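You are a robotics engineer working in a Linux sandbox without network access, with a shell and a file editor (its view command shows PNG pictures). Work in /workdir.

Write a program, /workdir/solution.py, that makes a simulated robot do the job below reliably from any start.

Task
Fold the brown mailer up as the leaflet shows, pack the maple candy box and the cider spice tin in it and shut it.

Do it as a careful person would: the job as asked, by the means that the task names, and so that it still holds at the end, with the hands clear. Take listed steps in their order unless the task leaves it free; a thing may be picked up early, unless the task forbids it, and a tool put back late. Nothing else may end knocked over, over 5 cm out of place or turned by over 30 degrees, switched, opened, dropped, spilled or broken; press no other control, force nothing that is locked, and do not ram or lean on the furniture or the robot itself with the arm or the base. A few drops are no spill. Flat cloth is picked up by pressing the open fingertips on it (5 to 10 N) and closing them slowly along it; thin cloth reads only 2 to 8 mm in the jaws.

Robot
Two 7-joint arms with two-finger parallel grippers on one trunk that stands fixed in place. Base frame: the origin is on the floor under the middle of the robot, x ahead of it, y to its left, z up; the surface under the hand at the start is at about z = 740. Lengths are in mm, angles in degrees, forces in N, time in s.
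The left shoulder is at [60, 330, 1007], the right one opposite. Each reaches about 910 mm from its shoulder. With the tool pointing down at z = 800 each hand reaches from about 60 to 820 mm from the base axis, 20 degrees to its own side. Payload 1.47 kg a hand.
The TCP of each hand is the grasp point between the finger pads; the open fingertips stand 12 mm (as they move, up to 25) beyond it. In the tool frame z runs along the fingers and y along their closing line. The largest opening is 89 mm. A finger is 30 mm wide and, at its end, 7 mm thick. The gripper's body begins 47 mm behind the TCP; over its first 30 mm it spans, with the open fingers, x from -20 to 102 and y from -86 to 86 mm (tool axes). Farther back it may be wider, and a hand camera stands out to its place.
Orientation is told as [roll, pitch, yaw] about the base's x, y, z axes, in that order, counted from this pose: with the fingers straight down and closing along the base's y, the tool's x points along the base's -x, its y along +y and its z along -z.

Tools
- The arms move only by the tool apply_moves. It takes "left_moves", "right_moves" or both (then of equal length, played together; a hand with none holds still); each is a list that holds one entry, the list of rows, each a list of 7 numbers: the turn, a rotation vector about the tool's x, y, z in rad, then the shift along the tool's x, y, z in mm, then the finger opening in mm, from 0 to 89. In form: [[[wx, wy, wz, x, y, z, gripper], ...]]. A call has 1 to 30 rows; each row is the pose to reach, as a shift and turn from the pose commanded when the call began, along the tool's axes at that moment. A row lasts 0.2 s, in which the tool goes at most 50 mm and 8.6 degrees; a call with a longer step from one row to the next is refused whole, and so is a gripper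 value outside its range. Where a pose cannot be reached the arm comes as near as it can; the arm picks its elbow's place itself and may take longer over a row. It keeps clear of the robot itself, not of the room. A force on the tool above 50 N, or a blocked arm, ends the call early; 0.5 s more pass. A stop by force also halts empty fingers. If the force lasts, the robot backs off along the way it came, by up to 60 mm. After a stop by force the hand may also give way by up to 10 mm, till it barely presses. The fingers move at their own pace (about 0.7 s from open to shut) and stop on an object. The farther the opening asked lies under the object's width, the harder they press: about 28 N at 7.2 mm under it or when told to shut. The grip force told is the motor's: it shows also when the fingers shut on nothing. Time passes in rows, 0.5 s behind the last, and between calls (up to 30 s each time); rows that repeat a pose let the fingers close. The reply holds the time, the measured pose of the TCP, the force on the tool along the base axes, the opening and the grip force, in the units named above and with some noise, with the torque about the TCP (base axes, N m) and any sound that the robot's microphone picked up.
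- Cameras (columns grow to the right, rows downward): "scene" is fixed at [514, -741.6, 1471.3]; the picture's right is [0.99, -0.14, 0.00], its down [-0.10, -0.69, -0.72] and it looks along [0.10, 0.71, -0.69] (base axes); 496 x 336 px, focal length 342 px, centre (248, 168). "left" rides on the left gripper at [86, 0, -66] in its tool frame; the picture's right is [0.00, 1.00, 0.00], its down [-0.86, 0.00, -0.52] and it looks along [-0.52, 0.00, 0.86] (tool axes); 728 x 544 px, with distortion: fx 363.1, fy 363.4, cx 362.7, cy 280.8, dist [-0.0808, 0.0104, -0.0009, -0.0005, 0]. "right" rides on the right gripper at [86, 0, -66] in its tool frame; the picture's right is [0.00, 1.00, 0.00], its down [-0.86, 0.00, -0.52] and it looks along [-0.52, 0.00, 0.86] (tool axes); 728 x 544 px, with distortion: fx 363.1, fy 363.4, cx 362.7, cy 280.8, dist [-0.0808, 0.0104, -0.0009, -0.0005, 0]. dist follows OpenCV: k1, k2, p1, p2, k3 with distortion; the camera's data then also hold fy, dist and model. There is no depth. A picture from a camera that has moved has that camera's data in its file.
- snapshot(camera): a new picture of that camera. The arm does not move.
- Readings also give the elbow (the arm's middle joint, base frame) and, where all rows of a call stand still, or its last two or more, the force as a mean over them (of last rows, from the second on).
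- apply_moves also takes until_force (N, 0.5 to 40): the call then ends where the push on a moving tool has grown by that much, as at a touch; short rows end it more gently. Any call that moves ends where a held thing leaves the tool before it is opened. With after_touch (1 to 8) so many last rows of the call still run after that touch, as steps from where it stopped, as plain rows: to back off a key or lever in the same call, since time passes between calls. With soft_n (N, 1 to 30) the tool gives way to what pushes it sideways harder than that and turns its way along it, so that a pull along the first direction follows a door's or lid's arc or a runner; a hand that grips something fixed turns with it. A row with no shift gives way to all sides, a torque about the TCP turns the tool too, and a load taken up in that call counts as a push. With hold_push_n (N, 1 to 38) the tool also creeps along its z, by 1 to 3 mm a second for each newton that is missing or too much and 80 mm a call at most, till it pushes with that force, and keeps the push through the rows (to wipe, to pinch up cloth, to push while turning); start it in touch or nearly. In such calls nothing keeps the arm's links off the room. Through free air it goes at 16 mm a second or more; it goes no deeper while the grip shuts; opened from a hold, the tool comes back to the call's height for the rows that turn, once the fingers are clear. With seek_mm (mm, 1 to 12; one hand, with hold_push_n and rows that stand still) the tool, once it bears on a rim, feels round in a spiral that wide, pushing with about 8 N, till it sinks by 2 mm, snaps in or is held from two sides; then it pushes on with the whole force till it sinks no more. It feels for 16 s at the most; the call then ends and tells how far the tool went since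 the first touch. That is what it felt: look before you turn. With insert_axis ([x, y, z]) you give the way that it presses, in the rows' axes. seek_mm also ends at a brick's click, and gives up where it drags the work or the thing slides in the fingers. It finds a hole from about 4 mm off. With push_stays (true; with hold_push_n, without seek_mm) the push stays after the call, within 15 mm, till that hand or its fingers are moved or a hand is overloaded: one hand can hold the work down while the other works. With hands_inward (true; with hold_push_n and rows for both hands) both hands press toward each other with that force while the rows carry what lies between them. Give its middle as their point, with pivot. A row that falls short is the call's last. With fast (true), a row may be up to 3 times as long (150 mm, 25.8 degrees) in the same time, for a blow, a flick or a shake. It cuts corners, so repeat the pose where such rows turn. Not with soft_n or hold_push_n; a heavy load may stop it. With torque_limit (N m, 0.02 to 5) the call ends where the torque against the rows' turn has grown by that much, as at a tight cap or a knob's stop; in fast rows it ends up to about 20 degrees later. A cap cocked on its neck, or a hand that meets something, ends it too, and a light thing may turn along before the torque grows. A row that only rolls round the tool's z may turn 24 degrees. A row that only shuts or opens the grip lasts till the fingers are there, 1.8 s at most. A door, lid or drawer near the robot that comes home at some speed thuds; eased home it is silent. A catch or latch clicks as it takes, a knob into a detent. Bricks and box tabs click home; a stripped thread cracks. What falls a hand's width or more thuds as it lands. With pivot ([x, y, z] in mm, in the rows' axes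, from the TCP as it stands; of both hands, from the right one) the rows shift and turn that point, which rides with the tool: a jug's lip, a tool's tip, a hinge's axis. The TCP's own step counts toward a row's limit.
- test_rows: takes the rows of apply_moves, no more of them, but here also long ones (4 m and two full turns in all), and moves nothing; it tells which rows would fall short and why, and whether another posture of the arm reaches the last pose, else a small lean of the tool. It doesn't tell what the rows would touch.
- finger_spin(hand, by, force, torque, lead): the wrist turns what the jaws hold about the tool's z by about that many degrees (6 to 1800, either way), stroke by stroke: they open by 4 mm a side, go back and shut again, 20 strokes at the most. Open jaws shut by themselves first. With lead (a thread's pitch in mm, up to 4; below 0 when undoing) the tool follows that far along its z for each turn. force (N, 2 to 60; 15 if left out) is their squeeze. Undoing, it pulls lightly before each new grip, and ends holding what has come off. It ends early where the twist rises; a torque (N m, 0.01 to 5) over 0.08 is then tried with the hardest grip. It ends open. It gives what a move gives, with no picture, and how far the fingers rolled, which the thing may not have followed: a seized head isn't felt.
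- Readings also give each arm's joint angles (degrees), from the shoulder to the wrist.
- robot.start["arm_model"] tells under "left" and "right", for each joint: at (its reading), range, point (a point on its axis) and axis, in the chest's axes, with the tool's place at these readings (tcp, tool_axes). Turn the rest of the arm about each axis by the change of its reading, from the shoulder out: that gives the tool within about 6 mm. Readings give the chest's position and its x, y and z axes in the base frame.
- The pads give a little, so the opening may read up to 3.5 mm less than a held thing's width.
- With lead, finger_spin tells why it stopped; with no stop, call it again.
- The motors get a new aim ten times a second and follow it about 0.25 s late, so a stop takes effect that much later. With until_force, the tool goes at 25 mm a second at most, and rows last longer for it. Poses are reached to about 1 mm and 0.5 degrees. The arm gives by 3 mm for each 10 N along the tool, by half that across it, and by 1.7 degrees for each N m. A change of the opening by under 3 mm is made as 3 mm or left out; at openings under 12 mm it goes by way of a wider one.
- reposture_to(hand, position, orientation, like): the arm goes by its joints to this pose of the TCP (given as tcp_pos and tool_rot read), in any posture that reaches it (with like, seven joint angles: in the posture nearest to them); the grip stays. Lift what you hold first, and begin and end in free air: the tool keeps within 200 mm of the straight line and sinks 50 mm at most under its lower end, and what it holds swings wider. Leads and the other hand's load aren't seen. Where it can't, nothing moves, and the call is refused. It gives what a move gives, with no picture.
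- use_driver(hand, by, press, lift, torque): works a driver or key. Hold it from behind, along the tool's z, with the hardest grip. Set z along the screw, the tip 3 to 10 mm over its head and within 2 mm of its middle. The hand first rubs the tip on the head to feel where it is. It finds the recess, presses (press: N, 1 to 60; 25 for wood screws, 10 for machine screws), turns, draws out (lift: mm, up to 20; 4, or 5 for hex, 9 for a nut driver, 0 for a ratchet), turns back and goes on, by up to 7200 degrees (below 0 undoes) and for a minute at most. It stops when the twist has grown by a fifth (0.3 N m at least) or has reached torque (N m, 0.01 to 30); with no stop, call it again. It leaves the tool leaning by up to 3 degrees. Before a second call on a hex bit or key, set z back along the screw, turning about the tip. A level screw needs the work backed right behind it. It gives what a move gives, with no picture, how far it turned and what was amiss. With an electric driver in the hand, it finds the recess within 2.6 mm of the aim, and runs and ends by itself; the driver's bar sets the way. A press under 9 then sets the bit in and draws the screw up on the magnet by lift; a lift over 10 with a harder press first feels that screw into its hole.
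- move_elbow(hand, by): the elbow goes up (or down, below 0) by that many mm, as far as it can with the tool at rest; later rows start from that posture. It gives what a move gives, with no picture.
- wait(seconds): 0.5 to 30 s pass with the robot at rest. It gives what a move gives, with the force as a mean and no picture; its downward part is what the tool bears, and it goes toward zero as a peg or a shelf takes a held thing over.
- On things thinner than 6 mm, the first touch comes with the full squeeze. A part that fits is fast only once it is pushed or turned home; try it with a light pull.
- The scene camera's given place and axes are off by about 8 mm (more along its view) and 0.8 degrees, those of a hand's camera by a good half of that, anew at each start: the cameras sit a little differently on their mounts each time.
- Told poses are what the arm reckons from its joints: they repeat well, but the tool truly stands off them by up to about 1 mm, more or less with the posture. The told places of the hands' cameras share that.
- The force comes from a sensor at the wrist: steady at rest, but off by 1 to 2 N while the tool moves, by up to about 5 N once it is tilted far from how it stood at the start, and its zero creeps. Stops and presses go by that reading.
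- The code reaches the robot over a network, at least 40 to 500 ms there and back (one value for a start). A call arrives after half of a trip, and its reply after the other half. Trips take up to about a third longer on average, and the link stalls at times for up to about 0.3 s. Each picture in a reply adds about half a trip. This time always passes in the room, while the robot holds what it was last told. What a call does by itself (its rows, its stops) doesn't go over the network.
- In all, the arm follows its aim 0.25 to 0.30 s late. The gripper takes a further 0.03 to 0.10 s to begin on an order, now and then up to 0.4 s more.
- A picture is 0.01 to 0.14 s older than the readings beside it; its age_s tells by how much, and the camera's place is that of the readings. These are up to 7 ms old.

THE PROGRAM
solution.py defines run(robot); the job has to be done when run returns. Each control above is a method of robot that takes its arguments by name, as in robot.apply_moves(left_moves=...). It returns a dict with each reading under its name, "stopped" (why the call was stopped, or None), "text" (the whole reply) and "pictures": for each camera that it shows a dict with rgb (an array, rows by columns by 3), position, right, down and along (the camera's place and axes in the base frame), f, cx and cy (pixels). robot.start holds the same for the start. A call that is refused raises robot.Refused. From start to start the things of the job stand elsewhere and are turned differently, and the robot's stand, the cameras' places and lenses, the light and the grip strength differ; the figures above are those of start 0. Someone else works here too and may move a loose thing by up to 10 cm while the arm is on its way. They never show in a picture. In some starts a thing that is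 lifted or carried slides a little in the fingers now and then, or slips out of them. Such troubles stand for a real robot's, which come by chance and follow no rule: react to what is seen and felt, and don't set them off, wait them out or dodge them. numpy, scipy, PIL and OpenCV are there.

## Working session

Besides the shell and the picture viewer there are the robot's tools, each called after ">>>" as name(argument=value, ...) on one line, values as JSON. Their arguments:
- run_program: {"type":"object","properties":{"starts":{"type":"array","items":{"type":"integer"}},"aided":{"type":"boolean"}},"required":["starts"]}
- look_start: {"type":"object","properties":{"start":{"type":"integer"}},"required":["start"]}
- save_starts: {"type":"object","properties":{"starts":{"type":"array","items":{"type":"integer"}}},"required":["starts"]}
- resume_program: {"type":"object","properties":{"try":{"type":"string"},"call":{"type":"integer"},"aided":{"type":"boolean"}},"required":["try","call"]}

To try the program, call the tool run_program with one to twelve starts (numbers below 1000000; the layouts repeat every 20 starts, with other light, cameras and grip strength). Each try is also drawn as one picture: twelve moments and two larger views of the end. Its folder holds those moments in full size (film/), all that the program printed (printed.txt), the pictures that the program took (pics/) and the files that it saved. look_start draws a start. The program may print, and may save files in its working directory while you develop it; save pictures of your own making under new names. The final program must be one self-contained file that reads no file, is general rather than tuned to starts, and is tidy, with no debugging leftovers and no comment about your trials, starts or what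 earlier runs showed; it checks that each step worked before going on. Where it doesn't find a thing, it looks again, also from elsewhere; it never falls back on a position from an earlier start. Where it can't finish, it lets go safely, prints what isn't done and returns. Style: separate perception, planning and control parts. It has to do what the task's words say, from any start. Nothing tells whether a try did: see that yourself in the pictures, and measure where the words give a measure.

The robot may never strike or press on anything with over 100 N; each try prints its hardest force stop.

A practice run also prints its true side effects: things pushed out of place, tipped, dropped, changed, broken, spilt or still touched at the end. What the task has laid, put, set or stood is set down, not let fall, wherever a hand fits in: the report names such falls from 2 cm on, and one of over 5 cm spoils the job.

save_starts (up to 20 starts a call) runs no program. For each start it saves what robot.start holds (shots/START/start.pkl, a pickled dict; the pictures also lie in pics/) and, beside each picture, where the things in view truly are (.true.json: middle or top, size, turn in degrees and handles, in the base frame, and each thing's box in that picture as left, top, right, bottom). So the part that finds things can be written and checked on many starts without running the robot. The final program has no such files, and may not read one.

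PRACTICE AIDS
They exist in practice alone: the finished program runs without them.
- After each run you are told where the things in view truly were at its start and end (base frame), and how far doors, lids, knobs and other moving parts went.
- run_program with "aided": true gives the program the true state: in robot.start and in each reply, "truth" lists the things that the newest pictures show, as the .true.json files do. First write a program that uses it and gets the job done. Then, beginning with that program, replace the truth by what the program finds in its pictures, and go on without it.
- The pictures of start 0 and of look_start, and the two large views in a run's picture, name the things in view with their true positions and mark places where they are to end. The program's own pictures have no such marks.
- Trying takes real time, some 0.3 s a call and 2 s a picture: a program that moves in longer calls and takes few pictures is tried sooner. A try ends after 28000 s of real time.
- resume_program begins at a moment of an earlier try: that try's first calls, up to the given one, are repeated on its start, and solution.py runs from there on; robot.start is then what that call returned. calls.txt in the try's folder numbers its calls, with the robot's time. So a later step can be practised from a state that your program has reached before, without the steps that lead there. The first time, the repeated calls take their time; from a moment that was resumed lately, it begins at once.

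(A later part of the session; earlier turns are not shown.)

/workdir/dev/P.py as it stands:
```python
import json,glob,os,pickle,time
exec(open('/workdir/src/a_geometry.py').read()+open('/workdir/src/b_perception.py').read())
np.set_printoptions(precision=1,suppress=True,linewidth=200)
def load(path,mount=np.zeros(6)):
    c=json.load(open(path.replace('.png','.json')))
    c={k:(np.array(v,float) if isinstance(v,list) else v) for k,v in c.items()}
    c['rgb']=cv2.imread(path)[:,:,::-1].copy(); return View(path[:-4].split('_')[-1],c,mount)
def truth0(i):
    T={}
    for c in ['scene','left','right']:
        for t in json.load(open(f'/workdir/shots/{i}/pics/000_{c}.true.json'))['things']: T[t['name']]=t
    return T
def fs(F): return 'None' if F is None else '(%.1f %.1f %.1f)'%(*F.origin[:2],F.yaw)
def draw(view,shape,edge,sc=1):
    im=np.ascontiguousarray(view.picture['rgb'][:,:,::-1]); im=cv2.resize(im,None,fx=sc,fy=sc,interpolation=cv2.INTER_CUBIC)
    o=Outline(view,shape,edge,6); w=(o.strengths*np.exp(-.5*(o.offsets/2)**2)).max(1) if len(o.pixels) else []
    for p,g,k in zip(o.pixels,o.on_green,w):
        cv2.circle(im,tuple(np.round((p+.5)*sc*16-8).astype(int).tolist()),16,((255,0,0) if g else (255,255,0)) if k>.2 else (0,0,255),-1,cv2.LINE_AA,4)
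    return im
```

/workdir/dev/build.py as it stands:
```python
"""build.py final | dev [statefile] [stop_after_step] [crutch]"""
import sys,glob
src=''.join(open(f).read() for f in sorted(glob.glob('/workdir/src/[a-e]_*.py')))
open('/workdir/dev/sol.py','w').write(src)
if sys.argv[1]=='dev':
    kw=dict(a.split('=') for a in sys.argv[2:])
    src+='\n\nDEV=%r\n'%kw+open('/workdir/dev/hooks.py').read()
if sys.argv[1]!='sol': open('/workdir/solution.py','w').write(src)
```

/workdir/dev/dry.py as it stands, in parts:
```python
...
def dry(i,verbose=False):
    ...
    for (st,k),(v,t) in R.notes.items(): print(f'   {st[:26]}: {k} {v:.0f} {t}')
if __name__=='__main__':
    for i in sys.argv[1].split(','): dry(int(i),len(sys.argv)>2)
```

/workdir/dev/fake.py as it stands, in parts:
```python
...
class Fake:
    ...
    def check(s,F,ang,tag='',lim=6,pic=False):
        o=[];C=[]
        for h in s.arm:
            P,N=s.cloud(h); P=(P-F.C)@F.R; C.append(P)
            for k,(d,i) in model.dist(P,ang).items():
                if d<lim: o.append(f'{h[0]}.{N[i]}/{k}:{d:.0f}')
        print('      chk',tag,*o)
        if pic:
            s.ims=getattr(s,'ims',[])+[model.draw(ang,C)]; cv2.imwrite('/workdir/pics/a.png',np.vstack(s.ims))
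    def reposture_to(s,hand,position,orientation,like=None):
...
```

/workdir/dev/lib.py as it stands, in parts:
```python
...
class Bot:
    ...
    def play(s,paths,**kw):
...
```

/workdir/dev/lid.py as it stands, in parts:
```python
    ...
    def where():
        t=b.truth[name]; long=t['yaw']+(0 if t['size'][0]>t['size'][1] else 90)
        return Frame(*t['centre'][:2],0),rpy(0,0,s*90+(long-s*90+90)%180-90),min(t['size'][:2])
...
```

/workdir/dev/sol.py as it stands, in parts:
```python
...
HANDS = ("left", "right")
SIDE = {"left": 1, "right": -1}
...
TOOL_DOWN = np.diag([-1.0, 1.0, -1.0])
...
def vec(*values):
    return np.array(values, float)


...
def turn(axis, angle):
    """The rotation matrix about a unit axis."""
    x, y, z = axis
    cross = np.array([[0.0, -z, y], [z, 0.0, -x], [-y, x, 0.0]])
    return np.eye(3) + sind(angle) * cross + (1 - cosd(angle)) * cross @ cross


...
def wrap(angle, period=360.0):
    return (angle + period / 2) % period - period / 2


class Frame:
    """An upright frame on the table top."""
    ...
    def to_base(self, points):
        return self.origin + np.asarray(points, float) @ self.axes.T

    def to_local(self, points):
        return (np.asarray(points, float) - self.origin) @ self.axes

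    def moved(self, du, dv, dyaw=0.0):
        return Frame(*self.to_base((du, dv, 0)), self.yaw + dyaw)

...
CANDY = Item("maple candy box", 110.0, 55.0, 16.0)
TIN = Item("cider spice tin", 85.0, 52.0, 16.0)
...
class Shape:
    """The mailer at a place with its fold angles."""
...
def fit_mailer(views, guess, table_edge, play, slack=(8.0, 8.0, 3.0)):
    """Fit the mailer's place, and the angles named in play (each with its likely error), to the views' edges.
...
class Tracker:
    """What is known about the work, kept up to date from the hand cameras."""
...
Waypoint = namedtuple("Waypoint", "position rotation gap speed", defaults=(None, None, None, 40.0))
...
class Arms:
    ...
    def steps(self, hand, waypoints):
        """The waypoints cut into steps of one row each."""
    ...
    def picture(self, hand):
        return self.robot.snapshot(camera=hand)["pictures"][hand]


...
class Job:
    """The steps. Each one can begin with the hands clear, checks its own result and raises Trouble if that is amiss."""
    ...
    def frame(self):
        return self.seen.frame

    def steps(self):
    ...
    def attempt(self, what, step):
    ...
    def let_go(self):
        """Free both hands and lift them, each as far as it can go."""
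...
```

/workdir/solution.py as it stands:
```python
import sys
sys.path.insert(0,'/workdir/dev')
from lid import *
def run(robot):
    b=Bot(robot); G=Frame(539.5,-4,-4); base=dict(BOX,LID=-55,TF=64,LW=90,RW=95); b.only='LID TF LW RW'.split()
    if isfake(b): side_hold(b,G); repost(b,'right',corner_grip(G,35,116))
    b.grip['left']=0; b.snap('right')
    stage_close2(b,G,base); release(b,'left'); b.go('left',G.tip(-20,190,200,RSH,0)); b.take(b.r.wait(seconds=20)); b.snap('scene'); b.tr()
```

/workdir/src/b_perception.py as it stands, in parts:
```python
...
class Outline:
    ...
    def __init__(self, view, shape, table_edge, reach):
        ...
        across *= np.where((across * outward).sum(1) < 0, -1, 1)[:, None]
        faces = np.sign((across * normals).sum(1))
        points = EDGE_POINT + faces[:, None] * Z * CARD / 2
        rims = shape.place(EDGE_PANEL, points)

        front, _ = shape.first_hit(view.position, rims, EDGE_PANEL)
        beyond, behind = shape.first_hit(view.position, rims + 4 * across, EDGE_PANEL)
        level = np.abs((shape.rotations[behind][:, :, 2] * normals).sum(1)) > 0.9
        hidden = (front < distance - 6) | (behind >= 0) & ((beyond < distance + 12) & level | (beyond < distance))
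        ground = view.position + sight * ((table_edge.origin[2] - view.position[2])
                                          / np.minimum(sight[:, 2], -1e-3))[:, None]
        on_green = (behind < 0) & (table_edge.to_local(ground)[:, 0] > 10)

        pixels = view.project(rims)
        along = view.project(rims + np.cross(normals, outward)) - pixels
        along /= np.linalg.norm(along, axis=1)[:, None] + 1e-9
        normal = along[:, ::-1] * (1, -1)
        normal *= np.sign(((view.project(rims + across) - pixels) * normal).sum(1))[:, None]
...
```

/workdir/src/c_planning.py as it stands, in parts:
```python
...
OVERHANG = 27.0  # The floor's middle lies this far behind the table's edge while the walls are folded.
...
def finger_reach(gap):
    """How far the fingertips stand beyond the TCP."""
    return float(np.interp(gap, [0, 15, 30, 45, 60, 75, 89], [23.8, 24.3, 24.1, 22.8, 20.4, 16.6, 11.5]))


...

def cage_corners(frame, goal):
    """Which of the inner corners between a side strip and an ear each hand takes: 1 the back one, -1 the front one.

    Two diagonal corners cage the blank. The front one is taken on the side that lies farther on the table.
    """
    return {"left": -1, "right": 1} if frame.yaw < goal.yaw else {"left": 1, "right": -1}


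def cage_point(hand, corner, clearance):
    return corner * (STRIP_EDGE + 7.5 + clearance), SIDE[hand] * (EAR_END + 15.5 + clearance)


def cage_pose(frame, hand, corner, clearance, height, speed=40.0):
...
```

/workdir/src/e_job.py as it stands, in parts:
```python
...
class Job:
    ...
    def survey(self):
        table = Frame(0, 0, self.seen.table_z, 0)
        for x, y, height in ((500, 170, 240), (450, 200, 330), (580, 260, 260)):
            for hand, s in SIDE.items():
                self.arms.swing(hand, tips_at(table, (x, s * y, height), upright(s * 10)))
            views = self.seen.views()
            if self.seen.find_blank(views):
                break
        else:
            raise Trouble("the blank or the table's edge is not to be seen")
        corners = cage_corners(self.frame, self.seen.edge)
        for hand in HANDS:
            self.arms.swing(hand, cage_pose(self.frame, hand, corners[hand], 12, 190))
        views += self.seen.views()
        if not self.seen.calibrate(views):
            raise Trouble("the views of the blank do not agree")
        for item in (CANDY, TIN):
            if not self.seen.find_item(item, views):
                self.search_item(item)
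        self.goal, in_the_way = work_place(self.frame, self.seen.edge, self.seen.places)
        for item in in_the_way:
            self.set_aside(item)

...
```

```bash
cd /workdir; cat > dev/hooks.py <<'E'
import pickle as _pk, time as _time, copy as _copy
np.set_printoptions(precision=1,suppress=True,linewidth=200)
_D=dict(n=0,truth={},fresh={},log=[],t=0)
def _ab(n): return {'front':'FW','back':'BW','lid':'LID','flap':'TF'}.get(n) or ''.join(w[0] for w in n.split()).upper()
_TN={'front wall':'front','back wall':'back','lid':'lid','tuck flap':'flap'}
for _h in HANDS: _TN.update({f'{_h} front ear':f'{_h} front ear',f'{_h} back ear':f'{_h} back ear',f'{_h} outer wall':f'{_h} outer',f'{_h} wall top':f'{_h} top',f'{_h} inner wall':f'{_h} inner',f'{_h} lid wing':f'{_h} wing'})
def _true_angles(T): return {k:T['brown mailer '+n]['now'] for n,k in _TN.items() if 'brown mailer '+n in T}
def _true_frame(T):
    if 'brown mailer' not in T: return None
    m=T['brown mailer']; yaw=wrap(m['yaw']+90); A=[(0,0)]; B=[m['centre'][:2]]
    for n,uv in {'front wall':(-54,0),'back wall':(54,0),'left outer wall':(0,98),'right outer wall':(0,-98)}.items():
        if 'brown mailer '+n in T: A.append(uv); B.append(T['brown mailer '+n]['pivot'][:2])
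    A=np.array(A,float);B=np.array(B,float)
    if len(A)>=4:
        a=A-A.mean(0); c=B-B.mean(0); yaw=float(np.clip(math.degrees(math.atan2((a[:,0]*c[:,1]-a[:,1]*c[:,0]).sum(),(a*c).sum())),yaw-.5,yaw+.5))
    return Frame(*(B.mean(0)-turn(Z,yaw)[:2,:2]@A.mean(0)),740,yaw)
def _fv(F): return vec(*F.origin[:2],F.yaw)
def _take(r):
    if r.get('truth'): _D['fresh']={t['name']:t for t in r['truth']}; _D['truth'].update(_D['fresh'])
class _Rob:
    def __init__(s,r): s._r=r; s.start=r.start; s.Refused=r.Refused; _take(r.start)
    def __getattr__(s,k):
        f=getattr(s._r,k)
        def g(**a):
            _D['n']+=1; r=f(**a); _take(r); _D['t']=r.get('t',_D['t'])
            if k=='snapshot': _D.setdefault('acc',{}).update(_D['fresh']); return r
            J=_D['job']; o=''
            for h in HANDS:
                if J.frame is not None and (h+'_moves' in a or a.get('hand')==h or k=='wait'):
                    R=Rotation.from_euler('xyz',r[h+'_tool_rot'],degrees=True).as_matrix()@TOOL_DOWN
                    o+=f" {h[0]}{J.frame.to_local(vec(*r[h+'_tcp_pos'])+finger_reach(r[h+'_gripper_width'])*R[:,2])} F{vec(*r[h+'_force'])} w{r[h+'_gripper_width']}"
            ex=[l.split('; the commanded')[0] for l in r['text'].split('\n') if l.startswith(('stopped','heard','row ')) or 'short' in l]
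            ta=_true_angles(_D['fresh'])
            _D['log'].append(f"{_D['n']} {k[:5]}{o} {ex or ''} "+' '.join(f'{_ab(n)}{v:.0f}' for n,v in ta.items() if abs(v)>1))
            ex=[e for e in ex if 'as was asked' not in e and 'click' not in e]
            if ex: print('  NOTE',_D['n'],ex)
            return r
        return g
_follow=Tracker.follow
def _follow2(s,views,play,slack=(8.,8.,3.)):
    g=(_fv(s.frame),dict(s.angles)); fit=fit_mailer(views,Shape(s.frame,s.angles),s.edge,play,slack); _fm=globals()['fit_mailer']
    globals()['fit_mailer']=lambda *a:fit
    try: ok=_follow(s,views,play,slack)
    finally: globals()['fit_mailer']=_fm
    T=_D.pop('acc',{}); TF=_true_frame(T); ta=_true_angles(T); F=fit.shape.frame
    _D.setdefault('fits',[]).append(dict(n=_D['n'],pos=[(v.camera,list(v.picture['position'])) for v in views],mounts=s.mounts,guess=g,play=play,slack=slack,edge=_fv(s.edge),true=None if TF is None else _fv(TF),ta=ta,fit=(_fv(F),fit.shape.angles)))
    o=f"  {_D['n']} fit q{fit.quality:.2f} {_fv(F)}"; bad=not ok
    if TF: e=_fv(F)-_fv(TF); o+=f' e{e}'; bad|=np.abs(e[:2]).max()>4 or abs(e[2])>2
    for n in play:
        a=fit.shape.angles[n]
        if n in ta:
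            if abs(a-ta[n])>3 or play[n]>6: o+=f" {_ab(n)}{a:.0f}/{ta[n]:.0f}"
            bad|=abs(a-ta[n])>5
        elif play[n]>6: o+=f" {_ab(n)}{a:.0f}"
    if DEV.get('crutch') and TF and bad:
        s.frame=TF; s.angles={**s.angles,**ta}; o+=' CRUTCH'; ok=True
    _D['log'].append(o)
    if not DEV.get('quiet') or bad or fit.quality<.6: print(o)
    return ok
Tracker.follow=_follow2
_cal=Tracker.calibrate
def _cal2(s,views):
    ok=_cal(s,views); TF=_true_frame(_D['truth'])
    print('  cal',ok,_fv(s.frame),'' if TF is None else _fv(s.frame)-_fv(TF),'edge',_fv(s.edge)); return ok
Tracker.calibrate=_cal2
_fi=Tracker.find_item
def _fi2(s,item,views):
    ok=_fi(s,item,views); t=_D['fresh'].get(item.name) or _D['truth'].get(item.name)
    e=_fv(s.places[item]) if ok else None
    if ok and t: e=e-vec(*t['centre'][:2],t['yaw']); e[2]=wrap(e[2],180)
    o=f"  {_D['n']} {item.name[:5]} {e}"; _D['log'].append(o)
    if not ok or not DEV.get('quiet'): print(o)
    return ok
Tracker.find_item=_fi2
def _dump(job):
    c=lambda v:('F',*v.origin,v.yaw) if isinstance(v,Frame) else v
    S={k:c(v) for k,v in vars(job.seen).items() if k not in('camera','places')}; S['places']={i.name:c(p) for i,p in job.seen.places.items()}
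    return dict(seen=S,job={k:c(v) for k,v in vars(job).items() if k not in('arms','seen')},aim={h:tuple(w) for h,w in job.arms.aim.items()},presses=job.arms.presses,n=_D['n'])
def _load(job,d):
    c=lambda v:Frame(*v[1:]) if isinstance(v,tuple) and len(v)==5 and isinstance(v[0],str) else v
    for k,v in d['seen'].items(): setattr(job.seen,k,c(v))
    job.seen.places={i:c(d['seen']['places'][i.name]) for i in (CANDY,TIN) if i.name in d['seen']['places']}
    for k,v in d['job'].items(): setattr(job,k,c(v))
    job.arms.aim={h:Waypoint(*w) for h,w in d['aim'].items()}; job.arms.presses=d['presses']; _D['n']=d['n']
def run(robot):
    job=Job(_Rob(robot)); _D['job']=job; steps=job.steps(); first=0; states={}
    if 'state' in DEV:
        first=int(DEV['step']); _load(job,_pk.load(open(DEV['state'],'rb'))[first])
    if 'tries' in DEV: globals()['TRIES']=int(DEV['tries'])
    try:
        if 'pre' in DEV: exec(open(DEV['pre']).read(),globals(),dict(job=job))
        for k in range(first,int(DEV.get('last',len(steps)-1))+1):
            what,step=steps[k]; states[k]=_copy.deepcopy(_dump(job)); _D['log'].append(f'== {k} {what}')
            if not DEV.get('quiet'): print(f"{k} {what[:28]} @{_D['n']} t{_D['t']:.0f}")
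            if not job.attempt(what,step):
                print('FAILED at',k,what,_D['n']); job.let_go(); break
        else: states[k+1]=_copy.deepcopy(_dump(job)); print('END',_D['n'],_D['t'])
    finally:
        _pk.dump(states,open('states.pkl','wb')); _pk.dump(_D.get('fits'),open('fits.pkl','wb')); open('log.txt','w').write('\n'.join(_D['log']))
E
python3 dev/build.py dev crutch=1 tries=1; python3 -c "import solution"
```

```text
(no output)
```

>>> run_program(starts=[0], aided=true)

```text
start 0: the program ran to its end; ended at 83 s after 76 calls; force stops 0; side effects: none; picture: runs/033_start0/film.png
truly, at the start (base frame, mm): brown mailer middle [600.0, -109.0, 741.0], turned -91.0 degrees; maple candy box middle [568.0, 284.0, 748.0], turned -34.0 degrees; brown mailer inside top [604.0, -109.0, 743.0], turned -91.0 degrees; cider spice tin middle [582.0, -384.0, 748.0], turned -41.0 degrees; brown mailer right front ear middle [516.0, -226.0, 741.0], turned to -0.0 degrees (shut 90.0, open 0.0); brown mailer right inner wall middle [597.0, -302.0, 741.0], turned to 0.0 degrees (shut 90.0, open 0.0); brown mailer right wall top middle [597.0, -270.0, 741.0], turned to 0.0 degrees (shut 90.0, open 0.0); brown mailer right outer wall middle [598.0, -237.0, 741.0], turned to -0.0 degrees (shut 90.0, open 0.0); brown mailer front wall middle [517.0, -108.0, 741.0], turned to 0.0 degrees (shut 90.0, open 0.0); brown mailer right back ear middle [680.0, -229.0, 741.0], turned to 0.0 degrees (shut 90.0, open 0.0); brown mailer back wall middle [684.0, -111.0, 741.0], turned to -0.0 degrees (shut 90.0, open 0.0); brown mailer left front ear middle [520.0, 11.0, 741.0], turned to -0.0 degrees (shut 90.0, open 0.0); brown mailer right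 lid wing middle [764.0, -221.0, 741.0], turned to 0.0 degrees (shut 90.0, open 0.0); brown mailer left inner wall middle [604.0, 84.0, 741.0], turned to 0.0 degrees (shut 90.0, open 0.0); brown mailer left wall top middle [603.0, 52.0, 741.0], turned to 0.0 degrees (shut 90.0, open 0.0); brown mailer left outer wall middle [603.0, 19.0, 741.0], turned to -0.0 degrees (shut 90.0, open 0.0)
truly, at the end (base frame, mm): brown mailer middle [474.0, -10.0, 742.0], turned -91.0 degrees; maple candy box middle [568.0, 284.0, 748.0], turned -34.0 degrees; brown mailer inside top [478.0, -10.0, 743.0], turned -91.0 degrees; cider spice tin middle [582.0, -384.0, 748.0], turned -41.0 degrees; brown mailer left front ear middle [395.0, 111.0, 742.0], turned to 0.5 degrees (shut 90.0, open 0.0); brown mailer right back ear middle [553.0, -131.0, 742.0], turned to 0.0 degrees (shut 90.0, open 0.0); brown mailer right wall top middle [470.0, -171.0, 742.0], turned to 0.0 degrees (shut 90.0, open 0.0); brown mailer right inner wall middle [469.0, -203.0, 742.0], turned to 0.0 degrees (shut 90.0, open 0.0); brown mailer right outer wall middle [470.0, -138.0, 742.0], turned to 0.0 degrees (shut 90.0, open 0.0); brown mailer left wall top middle [478.0, 151.0, 742.0], turned to 0.0 degrees (shut 90.0, open 0.0); brown mailer left inner wall middle [479.0, 183.0, 742.0], turned to 0.0 degrees (shut 90.0, open 0.0); brown mailer left outer wall middle [477.0, 118.0, 742.0], turned to -0.0 degrees (shut 90.0, open 0.0); brown mailer right lid wing middle [637.0, -123.0, 742.0], turned to 0.0 degrees (shut 90.0, open 0.0); brown mailer right front ear middle [388.0, -127.0, 741.0], turned to 0.0 degrees (shut 90.0, open 0.0); brown mailer front wall middle [390.0, -8.0, 741.0], turned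 to -0.1 degrees (shut 90.0, open 0.0); brown mailer back wall middle [557.0, -12.0, 742.0], turned to -0.0 degrees (shut 90.0, open 0.0)
truly, parts that move: brown mailer right front ear turns from 90 (shut) to 0 (open) degrees: -0 at the start, -0 to -0 on the way, 0 at the end; brown mailer right inner wall turns from 90 (shut) to 0 (open) degrees: 0 at the start, 0 to 0 on the way, 0 at the end; brown mailer right wall top turns from 90 (shut) to 0 (open) degrees: 0 at the start, 0 to 0 on the way, 0 at the end; brown mailer right outer wall turns from 90 (shut) to 0 (open) degrees: -0 at the start, -0 to -0 on the way, 0 at the end; brown mailer front wall turns from 90 (shut) to 0 (open) degrees: 0 at the start, -0.1 to 0 on the way, -0.1 at the end; brown mailer right back ear turns from 90 (shut) to 0 (open) degrees: 0 at the start, 0 to 0 on the way, 0 at the end; brown mailer back wall turns from 90 (shut) to 0 (open) degrees: -0 at the start, -0 to -0 on the way, -0 at the end; brown mailer left front ear turns from 90 (shut) to 0 (open) degrees: -0 at the start, -0 to 0.8 on the way, 0.5 at the end
0 find the mailer, the candy b @0 t0
  cal True [ 599.8 -110.1   -1.3] [-0.2 -1.1 -0.1] edge [441.8   0.   -0.2]
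  10 maple [ 1.3 -2.3 -1.1]
  10 cider [-1.6  0.1  0.2]
1 slide the blank to the table @10 t19
  15 fit q0.62 [ 599.8 -108.9   -1.4] e[-0.2  0.1 -0.3]
  21 fit q0.94 [475.4 -12.   -2.4] e[-0.6 -1.  -0.1]
  26 fit q0.56 [474.4 -12.2  -2.3] e[-1.6 -1.2  0. ]
  32 fit q0.93 [475.  -11.8  -2.3] e[-0.8 -0.8 -0.2]
  37 fit q0.51 [474.2 -11.9  -2.1] e[-1.5 -0.9 -0. ]
  43 fit q0.94 [474.8 -11.8  -2.1] e[-0.4 -1.2 -0.2]
  48 fit q0.58 [473.8 -11.5  -1.9] e[-1.4 -0.8  0.1]
  54 fit q0.93 [474.3 -11.2  -2. ] e[-0.7 -1.2 -0.2]
  59 fit q0.50 [473.2 -11.4  -1.8] e[-1.8 -1.5 -0. ]
  65 fit q0.94 [473.6 -11.6  -1.8] e[-0.6 -1.  -0.3]
  70 fit q0.50 [472.6 -12.   -1.6] e[-1.6 -1.4 -0.1] CRUTCH
  76 fit q0.94 [473.1 -11.1  -1.7] e[-0.7 -1.1 -0.3]
Trying to slide the blank to the table's edge: the blank does not come to lie at the edge.
FAILED at 1 slide the blank to the table's edge 76
```

```bash
cd /workdir; cat > dev/fits.py <<'E'
"""offline access to the logged fits of a run"""
from P import *
def fits(run):
    d=glob.glob(f'/workdir/runs/{run}*')[0]; F=pickle.load(open(d+'/fits.pkl','rb')); idx=[]
    for j in sorted(glob.glob(d+'/pics/*.json')):
        if 'true' in j: continue
        idx.append((j,np.array(json.load(open(j))['position'])))
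    k=0
    for f in F:
        f['paths']=[]
        for cam,pos in f['pos']:
            c=[i for i,(j,p) in enumerate(idx) if cam in os.path.basename(j) and np.abs(p-pos).max()<.06]
            c2=[i for i in c if i>=k]; i=(c2 or c[::-1])[0]; k=i+1; f['paths'].append(idx[i][0].replace('.json','.png'))
    return F
def views_of(f): return [load(p,f['mounts'][c]) for p,(c,_) in zip(f['paths'],f['pos'])]
def fr(a): return Frame(a[0],a[1],740,a[2])
if __name__=='__main__':
    import sys
    F=fits(sys.argv[1]); ims=[]
    for n in sys.argv[2].split(','):
        f=[f for f in F if f['n']==int(n)][0]; sh=Shape(fr(f['true']),{**f['fit'][1],**f['ta']}) if len(sys.argv)>3 and sys.argv[3]=='t' else Shape(fr(f['fit'][0]),f['fit'][1])
        ims.append(np.hstack(([draw(v,sh,fr(f['edge'])) for v in views_of(f)]+[np.zeros((544,728,3),np.uint8)])[:2]))
    im=np.vstack(ims)
    if len(ims)>2: im=cv2.resize(im,None,fx=.75,fy=.75,interpolation=cv2.INTER_AREA)
    cv2.imwrite('/workdir/pics/a.png',im)
E
cd dev; python3 fits.py 033 70; cat ../runs/033_start0/log.txt | sed -n 12,30p
```

```text
12 apply r[  74.1 -172.1  150.8] F[0.2 0.2 0.4] w0.0  
13 apply l[-75.1 172.9  11.7] F[ 0.4 -0.4 -0.5] w0.0 r[  73.7 -171.9   12.4] F[-0.2  0.  -0.4] w0.0  
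  15 fit q0.62 [ 599.8 -108.9   -1.4] e[-0.2  0.1 -0.3]
16 apply l[-75.2 171.4   1.4] F[ 0.  -0.1 -0.1] w0.0 ['stopped in row 4 (left hand): the force on the tool changed by as much as was asked'] 
17 apply r[  74.2 -172.5    1.2] F[-0.3  0.1  0.8] w0.0 ['stopped in row 4 (right hand): the force on the tool changed by as much as was asked'] 
18 apply l[-206.3  261.3  150.1] F[ 0.8 -0.2 -0.5] w0.0 r[-62.  -69.7 148.8] F[ 0.   0.1 -0.2] w0.0  
19 apply l[-69.1 166.8 150.1] F[ 0.7 -0.2 -0.3] w0.0 r[  68.5 -166.7  150.9] F[ 0.   0.2 -0.1] w0.0  
  21 fit q0.94 [475.4 -12.   -2.4] e[-0.6 -1.  -0.1]
22 apply l[-75.2 172.8 150.2] F[ 0.2 -0.4  0.2] w0.0  
23 apply r[  73.8 -172.8  149.6] F[ 0.   0.2 -0.1] w0.0  
24 apply l[-74.6 173.   11.3] F[ 0.2 -0.5 -0.3] w0.0 r[  74.9 -172.8   11.4] F[ 0.3 -0.1  0. ] w0.0  
  26 fit q0.56 [474.4 -12.2  -2.3] e[-1.6 -1.2  0. ]
27 apply l[-73.5 173.4  -6. ] F[ 0.4 -0.3 -0.2] w0.0  
28 apply r[  75.3 -172.5    1. ] F[0.  0.2 0.1] w0.0 ['stopped in row 4 (right hand): the force on the tool changed by as much as was asked'] 
29 apply l[-81.4 166.3 149.5] F[-0.1  0.   0. ] w0.0 r[  68.4 -162.3  149.9] F[ 0.2  0.3 -0.3] w0.0  
30 apply l[-69.4 166.7 150.7] F[ 0.2 -0.6 -0.2] w0.0 r[  69.1 -166.7  149.8] F[ 0.   0.1 -0.1] w0.0  
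  32 fit q0.93 [475.  -11.8  -2.3] e[-0.8 -0.8 -0.2]
33 apply l[-74.8 172.8 150.7] F[ 0.3 -0.8  0. ] w0.0  
34 apply r[  74.3 -173.1  149.7] F[0.  0.4 0.2] w0.0  
```

View /workdir/pics/a.png

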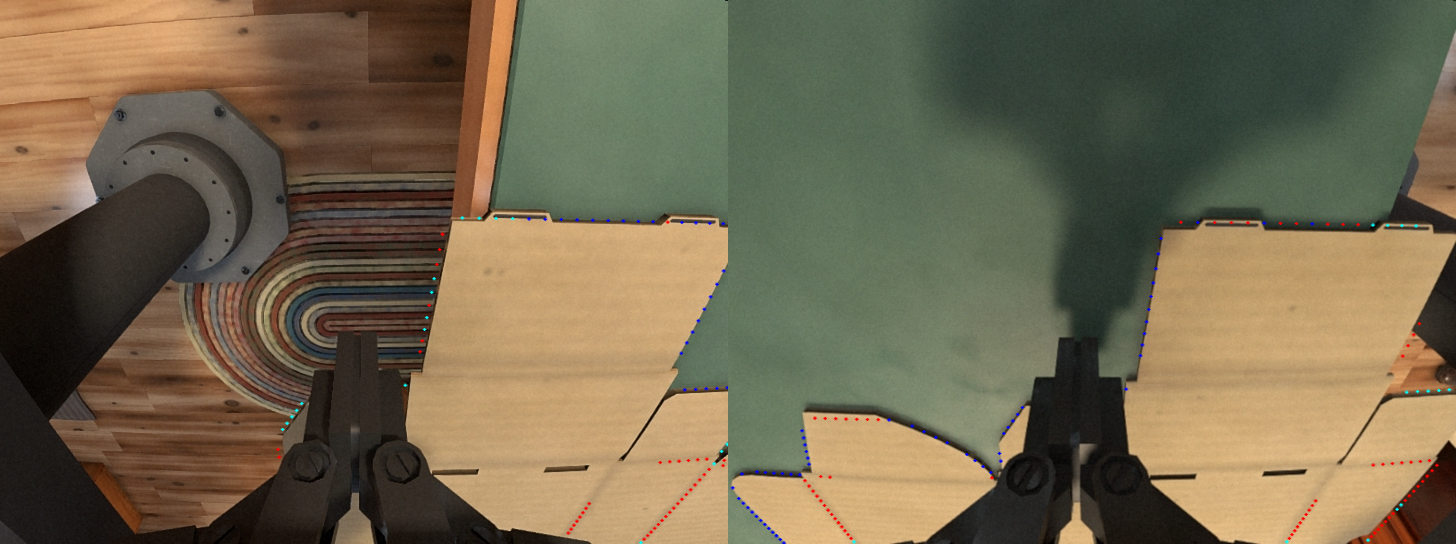

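```bash
cd /workdir; python3 - <<'E'
s=open('/workdir/src/b_perception.py').read()
s=s.replace('''        hidden = (front < distance - 6) | (behind >= 0) & ((beyond < distance + 12) & level | (beyond < distance))
''','''        step_down = np.where(behind >= 0, beyond - distance, 1e3) * np.abs((sight * normals).sum(1)) / distance
        hidden = (front < distance - 6) | (behind >= 0) & (step_down < np.where(level, 9, 0))
''')
open('/workdir/src/b_perception.py','w').write(s)
s=open('/workdir/src/c_planning.py').read()
old=s[s.index('def cage_corners'):s.index('def cage_point')]
new='''def cage_corners(frame, goal):
    """Which of the inner corners between a side strip and an ear each hand takes: 1 the back one, -1 the front one.

    For a wide turn, two diagonal corners cage the blank; the front one is taken on the side that lies farther on
    the table. Else each hand takes the corner from which it pushes its side the way that it has to go.
    """
    if abs(frame.yaw - goal.yaw) > 8:
        return {hand: s if frame.yaw > goal.yaw else -s for hand, s in SIDE.items()}
    return {hand: 1 if frame.to_local(goal.to_base((0, s * 160, 0)))[0] < 0 else -1 for hand, s in SIDE.items()}


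'''
s=s.replace(old,new); open('/workdir/src/c_planning.py','w').write(s)
s=open('/workdir/src/e_job.py').read()
s=s.replace("corners = cage_corners(self.frame, self.seen.edge)","corners = cage_corners(self.frame, self.seen.edge.moved(OVERHANG, 0))")
open('/workdir/src/e_job.py','w').write(s)
E
cat > dev/refit.py <<'E'
from fits import *
import sys
ab=lambda n:{'front':'FW','back':'BW','lid':'LID','flap':'TF'}.get(n) or ''.join(w[0] for w in n.split()).upper()
for run in sys.argv[1].split(','):
  for f in fits(run):
    if len(sys.argv)>2 and str(f['n']) not in sys.argv[2].split(','): continue
    t0=time.time(); r=fit_mailer(views_of(f),Shape(fr(f['guess'][0]),f['guess'][1]),fr(f['edge']),f['play'],f['slack']); F=r.shape.frame
    e=vec(*F.origin[:2],F.yaw)-(f['true'] if f['true'] is not None else f['fit'][0])
    print(run,f['n'],'q%.2f'%r.quality,e,*[f"{ab(n)}{r.shape.angles[n]:.0f}/{f['ta'].get(n,np.nan):.0f}({r.support.get(n,0):.1f})" for n in f['play'] if f['play'][n]>6 or abs(r.shape.angles[n]-f['ta'].get(n,r.shape.angles[n]))>2.5])
E
cd dev; python3 refit.py 033; cd ..; python3 dev/build.py dev crutch=1 tries=1
```

```text
033 15 q0.86 [-0.2  0.1 -0.3]
033 21 q0.94 [-0.6 -1.  -0.1]
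033 26 q0.76 [-1.6 -1.2  0. ]
033 32 q0.93 [-0.8 -0.8 -0.2]
033 37 q0.71 [-1.5 -0.9 -0. ]
033 43 q0.94 [-0.4 -1.2 -0.2]
033 48 q0.80 [-1.4 -0.8  0.1]
033 54 q0.93 [-0.7 -1.2 -0.2]
033 59 q0.69 [-1.8 -1.5 -0. ]
033 65 q0.94 [-0.6 -1.  -0.3]
033 70 q0.68 [-1.6 -1.4 -0.1]
033 76 q0.94 [-0.7 -1.1 -0.3]
```

>>> run_program(starts=[0], aided=true)

```text
start 0: the program ran to its end; ended at 268 s after 108 calls; force stops 0; side effects: none; picture: runs/034_start0/film.png
truly, at the start (base frame, mm): brown mailer middle [600.0, -109.0, 741.0], turned -91.0 degrees; maple candy box middle [568.0, 284.0, 748.0], turned -34.0 degrees; brown mailer inside top [604.0, -109.0, 743.0], turned -91.0 degrees; cider spice tin middle [582.0, -384.0, 748.0], turned -41.0 degrees; brown mailer right front ear middle [516.0, -226.0, 741.0], turned to -0.0 degrees (shut 90.0, open 0.0); brown mailer right inner wall middle [597.0, -302.0, 741.0], turned to 0.0 degrees (shut 90.0, open 0.0); brown mailer right wall top middle [597.0, -270.0, 741.0], turned to 0.0 degrees (shut 90.0, open 0.0); brown mailer right outer wall middle [598.0, -237.0, 741.0], turned to -0.0 degrees (shut 90.0, open 0.0); brown mailer front wall middle [517.0, -108.0, 741.0], turned to 0.0 degrees (shut 90.0, open 0.0); brown mailer right back ear middle [680.0, -229.0, 741.0], turned to 0.0 degrees (shut 90.0, open 0.0); brown mailer back wall middle [684.0, -111.0, 741.0], turned to -0.0 degrees (shut 90.0, open 0.0); brown mailer left front ear middle [520.0, 11.0, 741.0], turned to -0.0 degrees (shut 90.0, open 0.0); brown mailer right lid wing middle [764.0, -221.0, 741.0], turned to 0.0 degrees (shut 90.0, open 0.0); brown mailer left inner wall middle [604.0, 84.0, 741.0], turned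 to 0.0 degrees (shut 90.0, open 0.0); brown mailer left wall top middle [603.0, 52.0, 741.0], turned to 0.0 degrees (shut 90.0, open 0.0); brown mailer left outer wall middle [603.0, 19.0, 741.0], turned to -0.0 degrees (shut 90.0, open 0.0)
truly, at the end (base frame, mm): brown mailer middle [464.0, -8.0, 741.0], turned -93.0 degrees; maple candy box middle [568.0, 284.0, 748.0], turned -34.0 degrees; brown mailer inside top [468.0, -9.0, 743.0], turned -93.0 degrees; cider spice tin middle [582.0, -384.0, 748.0], turned -41.0 degrees; brown mailer right lid wing middle [528.0, -111.0, 854.0], turned to 54.7 degrees (shut 90.0, open 0.0); brown mailer right inner wall middle [459.0, -117.0, 807.0], turned to 59.3 degrees (shut 90.0, open 0.0); brown mailer left lid wing middle [555.0, 96.0, 849.0], turned to 0.0 degrees (shut 90.0, open 0.0); brown mailer right wall top middle [458.0, -143.0, 791.0], turned to 43.0 degrees (shut 90.0, open 0.0); brown mailer left back ear middle [508.0, 85.0, 775.0], turned to 90.0 degrees (shut 90.0, open 0.0); brown mailer right back ear middle [499.0, -105.0, 775.0], turned to 88.9 degrees (shut 90.0, open 0.0); brown mailer right front ear middle [425.0, -102.0, 773.0], turned to 89.2 degrees (shut 90.0, open 0.0); brown mailer left front ear middle [434.0, 88.0, 773.0], turned to 90.3 degrees (shut 90.0, open 0.0); brown mailer right outer wall middle [458.0, -125.0, 765.0], turned to 51.3 degrees (shut 90.0, open 0.0); brown mailer lid middle [550.0, -13.0, 848.0], turned to -0.9 degrees (shut 90.0, open 0.0); brown mailer tuck flap middle [573.0, -14.0, 923.0], turned to 1.0 degrees (shut 90.0, open 0.0); brown mailer left outer wall middle [470.0, 120.0, 742.0], turned to 0.1 degrees (shut 90.0, open 0.0)
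truly, parts that move: brown mailer right front ear turns from 90 (shut) to 0 (open) degrees: -0 at the start, -2.8 to 166.6 on the way, 89.2 at the end; brown mailer right inner wall turns from 90 (shut) to 0 (open) degrees: 0 at the start, 0 to 110.5 on the way, 59.3 at the end; brown mailer right wall top turns from 90 (shut) to 0 (open) degrees: 0 at the start, 0 to 73.1 on the way, 43 at the end; brown mailer right outer wall turns from 90 (shut) to 0 (open) degrees: -0 at the start, -0 to 90.3 on the way, 51.3 at the end; brown mailer front wall turns from 90 (shut) to 0 (open) degrees: 0 at the start, -1.1 to 135.9 on the way, 80.8 at the end; brown mailer right back ear turns from 90 (shut) to 0 (open) degrees: 0 at the start, 0 to 161.2 on the way, 88.9 at the end; brown mailer back wall turns from 90 (shut) to 0 (open) degrees: -0 at the start, -0.4 to 129.4 on the way, 73.8 at the end; brown mailer left front ear turns from 90 (shut) to 0 (open) degrees: -0 at the start, -2.8 to 155.1 on the way, 90.3 at the end
0 find the mailer, the candy b @0 t0
  cal True [ 600.1 -110.    -1.4] [ 0.1 -1.  -0.3] edge [442.3   0.   -0.3]
  10 maple [ 2.1 -2.6 -0. ]
  10 cider [-2.   0.5  0.2]
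1 slide the blank to the table @10 t20
  15 fit q0.85 [ 599.5 -109.1   -1.4] e[-0.5 -0.1 -0.2]
  21 fit q0.92 [471.2 -12.2  -0.7] e[-0.1 -0.9 -0.7]
2 fold up the back wall @21 t34
  35 fit q0.81 [468.  -11.6  -1.6] e[ 1.  -0.6 -0.5] LID-5/-0 BW78/73
3 fold up the front wall @35 t79
  43 fit q0.76 [467.5 -10.5  -1.1] e[ 1.5 -0.1  0.1] LID-4/-0 BW76/73
  51 fit q0.77 [470.1  -8.4  -3.8] e[ 0.3  1.4 -0.3] BW76/72 FW80/80
4 fold in the left ears @51 t122
  62 fit q0.73 [469.5  -8.8  -4. ] e[ 0.2  1.  -0.3] LID-6/-0 LBE91/90 LFE93/91 BW70/62 CRUTCH
5 fold in the right ears @62 t159
  70 fit q0.76 [468.4 -11.1  -3.9] e[ 0.4 -0.1 -0.4]
  81 fit q0.75 [470.2 -10.2  -2.6] e[ 0.1 -0.2 -0.4] RFE97/98 RBE91/96
6 lock the right wall @81 t205
  88 fit q0.73 [470.5 -10.2  -2.7] e[ 0.5 -0.2 -0.4]
  NOTE 97 ['stopped in row 15 (right hand): the held thing left the tool']
Trying to lock the right wall: the tabs did not click home.
FAILED at 6 lock the right wall 104
```

```bash
cd /workdir; ls runs | tail -3; cut -c1-220 runs/034_start0/log.txt | sed -n '/== 2/,$p'
```

```text
032_start0
033_start0
034_start0
== 2 fold up the back wall
22 repos r[ 193.3 -200.4  185.9] F[-0.3  0.2  0.3] w0.0  
23 repos l[-95.2  19.8 134.8] F[ 0.1 -0.2 -0.1] w0.0  
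24 apply l[-94.2  20.   12.7] F[ 0.1 -0.3  0. ] w0.0 r[ 252.3 -169.1   35. ] F[-0.3  0.1  0.1] w0.0  
25 apply l[-93.   20.5 -10.7] F[-0.1 -0.2  0.5] w0.0  
26 apply r[252.9 -65.7  35.6] F[-0.4  0.1  0.4] w0.0  FW-1
27 apply l[-9.2 20.1  8.5] F[-0.8  1.3  5.8] w0.0  FW-1 BW4 LID3
28 apply l[-8.9 20.2  7. ] F[ 5.  -2.2 19.6] w0.0  FW-1 BW9 LID6
29 apply r[ 32.6 -62.   45.1] F[6.2 0.7 9. ] w0.0  FW-1 BW129 LID-8
30 wait l[-10.5  20.1   6.8] F[ 2.1 -0.4 22.4] w0.0 r[ 32.2 -62.1  45. ] F[5.1 0.3 8.1] w0.0  FW-1 BW129 LID-8
31 apply r[ 110.6 -169.8   47.2] F[-0.2  0.2  0.4] w0.0  FW-1 BW73
32 apply r[ 110.1 -170.2  130.5] F[-0.3  0.2  0.1] w0.0  FW-1 BW73
33 repos r[ -10.5 -155.   200.2] F[-0.2  0.2  0. ] w0.0  FW-1 BW73
  35 fit q0.81 [468.  -11.6  -1.6] e[ 1.  -0.6 -0.5] LID-5/-0 BW78/73
== 3 fold up the front wall
36 apply l[-10.1  21.8  13.6] F[-0.1 -0.5 -0.3] w0.0  FW-1 BW73
37 apply l[-10.3  21.8 130.4] F[-0.2  0.  -0.6] w0.0  FW-1 BW73 TF1
38 repos l[ -9.7 154.9 200. ] F[ 0.5  0.1 -0.7] w0.0  TF1
39 apply r[  -9.7 -155.1  200.3] F[ 0.1  0.2 -0.1] w0.0  TF1
40 apply r[ 20.7 -43.8   4.6] F[-2.1 -0.4  6. ] w0.0  FW-1 BW73
41 apply r[ 20.6 -43.8   4.4] F[ 0.3 -0.7 23.8] w0.0  FW-1 BW73
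  43 fit q0.76 [467.5 -10.5  -1.1] e[ 1.5 -0.1  0.1] LID-4/-0 BW76/73
44 repos l[-137.6  120.6  137.6] F[-0.4 -0.2 -0.2] w0.0  FW-1 BW73
45 apply l[-21.   59.3  33. ] F[-6.5 -0.2  0. ] w0.0  FW135 BW72 LFE-2 RFE-2
46 wait l[-19.6  59.3  34.1] F[-4.7 -0.1  0.9] w0.0 r[ 21.7 -44.9   4.5] F[ 2.1  0.4 23.6] w0.0  FW136 BW72 LFE-3 RFE-3
47 apply l[-134.6   59.5   97.7] F[ 0.1 -0.6 -0.4] w0.0  FW80 BW72 LFE-1 RFE-1
48 apply l[-135.3   59.4  130.5] F[ 0.6 -0.1  0.3] w0.0  FW80 BW72 LFE-1 RFE-1
49 repos l[ -9.5 155.3 199.7] F[ 0.  -0.2  0.2] w0.0  FW80 BW72 RFE-1
  51 fit q0.77 [470.1  -8.4  -3.8] e[ 0.3  1.4 -0.3] BW76/72 FW80/80
== 4 fold in the left ears
52 repos l[ 91.7 199.3 162.4] F[-0.1  0.  -0.1] w0.0  FW80 BW72 RFE-1
53 apply l[36.5 61.4 39.9] F[-0.7  0.6 -0.1] w0.0  FW80 BW62 LFE-1 LBE153 RFE-1
54 wait l[36.6 61.4 40. ] F[-0.4  0.4  0.2] w0.0 r[ 21.2 -46.1   4.5] F[ 1.7  0.2 23.9] w0.0  FW80 BW62 LFE-1 LBE153 RFE-1
55 apply l[ -0.2 179.2  48.4] F[0.  0.6 0. ] w0.0  FW80 BW62 LFE-1 LBE90 RFE-1
56 apply l[-32.8  61.6  39.3] F[-0.2  1.2  0.2] w0.0  FW73 BW62 LFE155 LBE90 RFE-1
57 wait l[-33.   61.6  39.6] F[0.  1.  0.6] w0.0 r[ 21.1 -46.1   4.5] F[ 1.5  0.2 24. ] w0.0  FW72 BW62 LFE154 LBE90 RFE-1
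58 apply l[ -0.1 179.9  48.7] F[-0.2 -0.2 -0.5] w0.0  FW72 BW62 LFE91 LBE90 RFE-1
59 apply l[ -0.3 180.4 129.8] F[ 0.   0.3 -0.1] w0.0  FW72 BW62 LBE90 RFE-1
60 repos l[-10.  154.5 200.5] F[ 0.6 -0.4 -0.3] w0.0  FW72 BW62 LFE91 LBE90 RFE-1
  62 fit q0.73 [469.5  -8.8  -4. ] e[ 0.2  1.  -0.3] LID-6/-0 LBE91/90 LFE93/91 BW70/62 CRUTCH
== 5 fold in the right ears
63 apply r[ 18.  -47.6  10.2] F[-0.3  0.3 -0.1] w0.0  FW72 BW62 LFE91 LBE90 RFE-1
64 apply r[ 17.1 -47.5 130.4] F[-0.5  0.2 -0.3] w0.0  FW72 BW62 LFE91 LBE90 RFE-1
65 repos r[  -9.9 -154.9  200.2] F[-0.3  0.4  0.3] w0.0  LFE91 LBE90 RFE-1
66 apply l[ -9.8 155.9 199.2] F[-0.2 -0.5 -0.2] w0.0  LFE91 LBE90 RFE-1
67 apply l[ 3.  47.5  5.1] F[-1.6  0.6  6. ] w0.0  FW72 BW62 LFE91 LBE90
68 apply l[ 2.9 47.5  4.9] F[ 0.7 -0.1 23.4] w0.0  FW72 BW62 LFE91 LBE90 RFE-1
  70 fit q0.76 [468.4 -11.1  -3.9] e[ 0.4 -0.1 -0.4]
71 repos r[ 100.3 -199.1  156.9] F[-0.5  0.1  0.4] w0.0  FW72 BW62 LFE91 LBE90
72 apply r[ 43.6 -62.3  38.8] F[-1.4 -2.   0.8] w0.0  FW72 BW62 LID1 LFE91 LBE90 RFE-1 RBE161 RW64
73 wait l[ 3.7 49.1  4.9] F[ 0.7 -0.1 23.5] w0.0 r[ 43.8 -62.3  38.8] F[-1.2 -0.7  0.1] w0.0  FW72 BW62 LFE91 LBE90 RFE-1 RBE161 RW64
74 apply r[   0.6 -179.5   48.1] F[-0.4  0.   0.4] w0.0  FW72 BW68 LFE91 LBE90 RFE-1 RBE96
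75 apply r[-38.9 -61.9  39.2] F[ 0.3 -0.5  0.7] w0.0  FW68 BW68 LFE91 LBE90 RFE167 RBE96
76 wait l[ 4.3 49.7  4.9] F[ 1.3  0.8 23.6] w0.0 r[-38.7 -62.1  39.2] F[0.1 0.1 0.6] w0.0  FW68 BW68 LFE91 LBE90 RFE166 RBE96
77 apply r[   0.3 -180.6   48.1] F[-0.4  0.1  0.1] w0.0  FW68 BW68 LFE91 LBE90 RFE98 RBE96
78 apply r[   0.1 -180.   129.2] F[-0.3  0.1  0. ] w0.0  FW68 BW68 LFE91 LBE90 RW34
79 repos r[ -10.1 -155.3  199.6] F[-0.3  0.2  0. ] w0.0  FW68 BW68 LFE91 LBE90 RFE98 RBE96 RW34
  81 fit q0.75 [470.2 -10.2  -2.6] e[ 0.1 -0.2 -0.4] RFE97/98 RBE91/96
== 6 lock the right wall
82 repos r[  20.3 -175.1  255.3] F[-0.4  0.1  0. ] w0.0  FW68 BW68 LFE91 LBE90 RFE98 RBE96
83 apply r[-75.4 -62.  187.4] F[-0.3  0.1  0.2] w0.0  FW68 BW74 LID1 LFE91 LBE90 RFE98 RBE96
84 apply r[-98.7 -62.2 109.8] F[0.  0.3 0. ] w0.0  FW81 BW74 LID1 LFE91 LBE90 RFE98 RBE96 RW34
85 apply r[-98.4 -62.2 129.9] F[-0.4  0.6  0. ] w0.0  FW81 BW74 LID1 LFE91 LBE90 RFE98 RBE96
86 repos r[  -9.9 -154.9  200. ] F[-0.3  0.4  0.2] w0.0  FW81 BW74 LID1 LFE91 LBE90 RFE98 RBE96 RW34
  88 fit q0.73 [470.5 -10.2  -2.7] e[ 0.5 -0.2 -0.4]
89 repos r[ -35.3 -243.3  110.9] F[-0.2  0.7  0.5] w0.0  FW81 BW74 LID1 LFE91 LBE90 RFE98 RBE96
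90 apply r[ -12.2 -157.7   90.3] F[-1.  -0.7  0. ] w0.0  FW81 BW74 LFE91 LBE90 RFE98 RBE96 RO59 RT7 RI6 RW34
91 apply r[  -4.2 -188.9   59.2] F[-0.5 -0.2  0. ] w0.0  FW81 BW74 LID1 LFE91 LBE90 RFE98 RBE96 RO44 RT1 RI1
92 apply l[ 0.3 49.9 11.3] F[ 0.  -0.3 -0.2] w0.0  FW81 BW74 LID1 LFE91 LBE90 RFE98 RBE96 RO44 RT1 RI1
93 apply l[ 1.  94.6 17.5] F[0.1 0.  0.3] w3.2  FW81 BW74 LFE90 LBE90 RFE98 RO44 RT1 RI1
94 apply l[ 1.1 93.9  7.1] F[-2.5  1.   8.9] w3.2  FW92 BW86 LFE91 LBE91 RO44 RT1 RI1 RW34
95 apply l[ 0.9 94.   5.8] F[ 0.3 -1.1 21. ] w3.2  FW93 BW88 LFE90 LBE90 RO44 RT1 RI1 RW34
96 apply r[ -7.2 -51.6  69.2] F[ 0. -1.  2.] w0.0  FW93 LID-1 LFE90 LBE90 RFE98 RBE96 RO90 RT67 RI18 RW90
97 apply r[  2.8 -82.1  40. ] F[-2.4  0.5  5.7] w36.8 ['stopped in row 15 (right hand): the held thing left the tool'] BW88 LFE90 LBE90 RFE98 RBE95 RO89 RT72 RI61 RW64
98 apply l[ 0.9 94.8  5.4] F[ 0.9  0.  24.3] w3.2  BW88 LFE90 LBE90 RFE98 RBE95 RO89 RT72 RI60 RW64
99 apply r[  2.8 -81.9  37.8] F[-7.7 -9.5 33.3] w37.2  BW88 LFE90 LBE90 RFE98 RBE95 RO89 RT73 RI61 RW62
100 apply r[ -5.8 -95.2   6.6] F[1.2 0.2 2.3] w9.2  LFE90 LBE90 RFE90 RBE90 RO90 RT70 RI110 RW27
101 apply r[ -5.9 -95.    6.4] F[-1.4  1.2  0. ] w26.4  LFE90 LBE90 RFE90 RBE90 RO89 RT68 RI103 RW26
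102 apply r[ -3.4 -94.9  63. ] F[-0.5 -0.2  3.1] w0.0  LFE90 LBE90 RFE89 RBE90 RO62 RT50 RI68 RW55
103 apply r[ -3.4 -94.9  62.6] F[ 2.1  0.2 19.6] w0.0  LFE90 LBE90 RFE89 RBE90 RO62 RT50 RI68 RW55
104 apply r[ -6.5 -96.1  70.8] F[-0.2  0.2  0. ] w0.0  LFE90 LBE90 RFE89 RBE89 RO57 RT48 RI65 RW55
105 apply r[ -5.6 -96.4 130.7] F[-0.1  0.2  0. ] w0.0  FW91 BW88 LID-1 LFE90 LBE90 RT48 RI65 RW55
106 apply l[-3.2 95.9 10.2] F[ 0.  -0.6  0.4] w3.2  FW91 BW88 LID-1 LFE90 LBE90 RT47 RI65 RW55
107 apply l[-3.  96.  10.9] F[ 0.4 -0.6  0.1] w14.8  FW81 BW74 LFE90 LBE90 RBE89 RT43 RI59 RW55
108 apply l[ -3.1  96.9 130. ] F[ 0.3 -0.2 -0.4] w14.8  LFE90 LBE90 RFE89 RBE89 RO51 RT43 RI59 RW55
```

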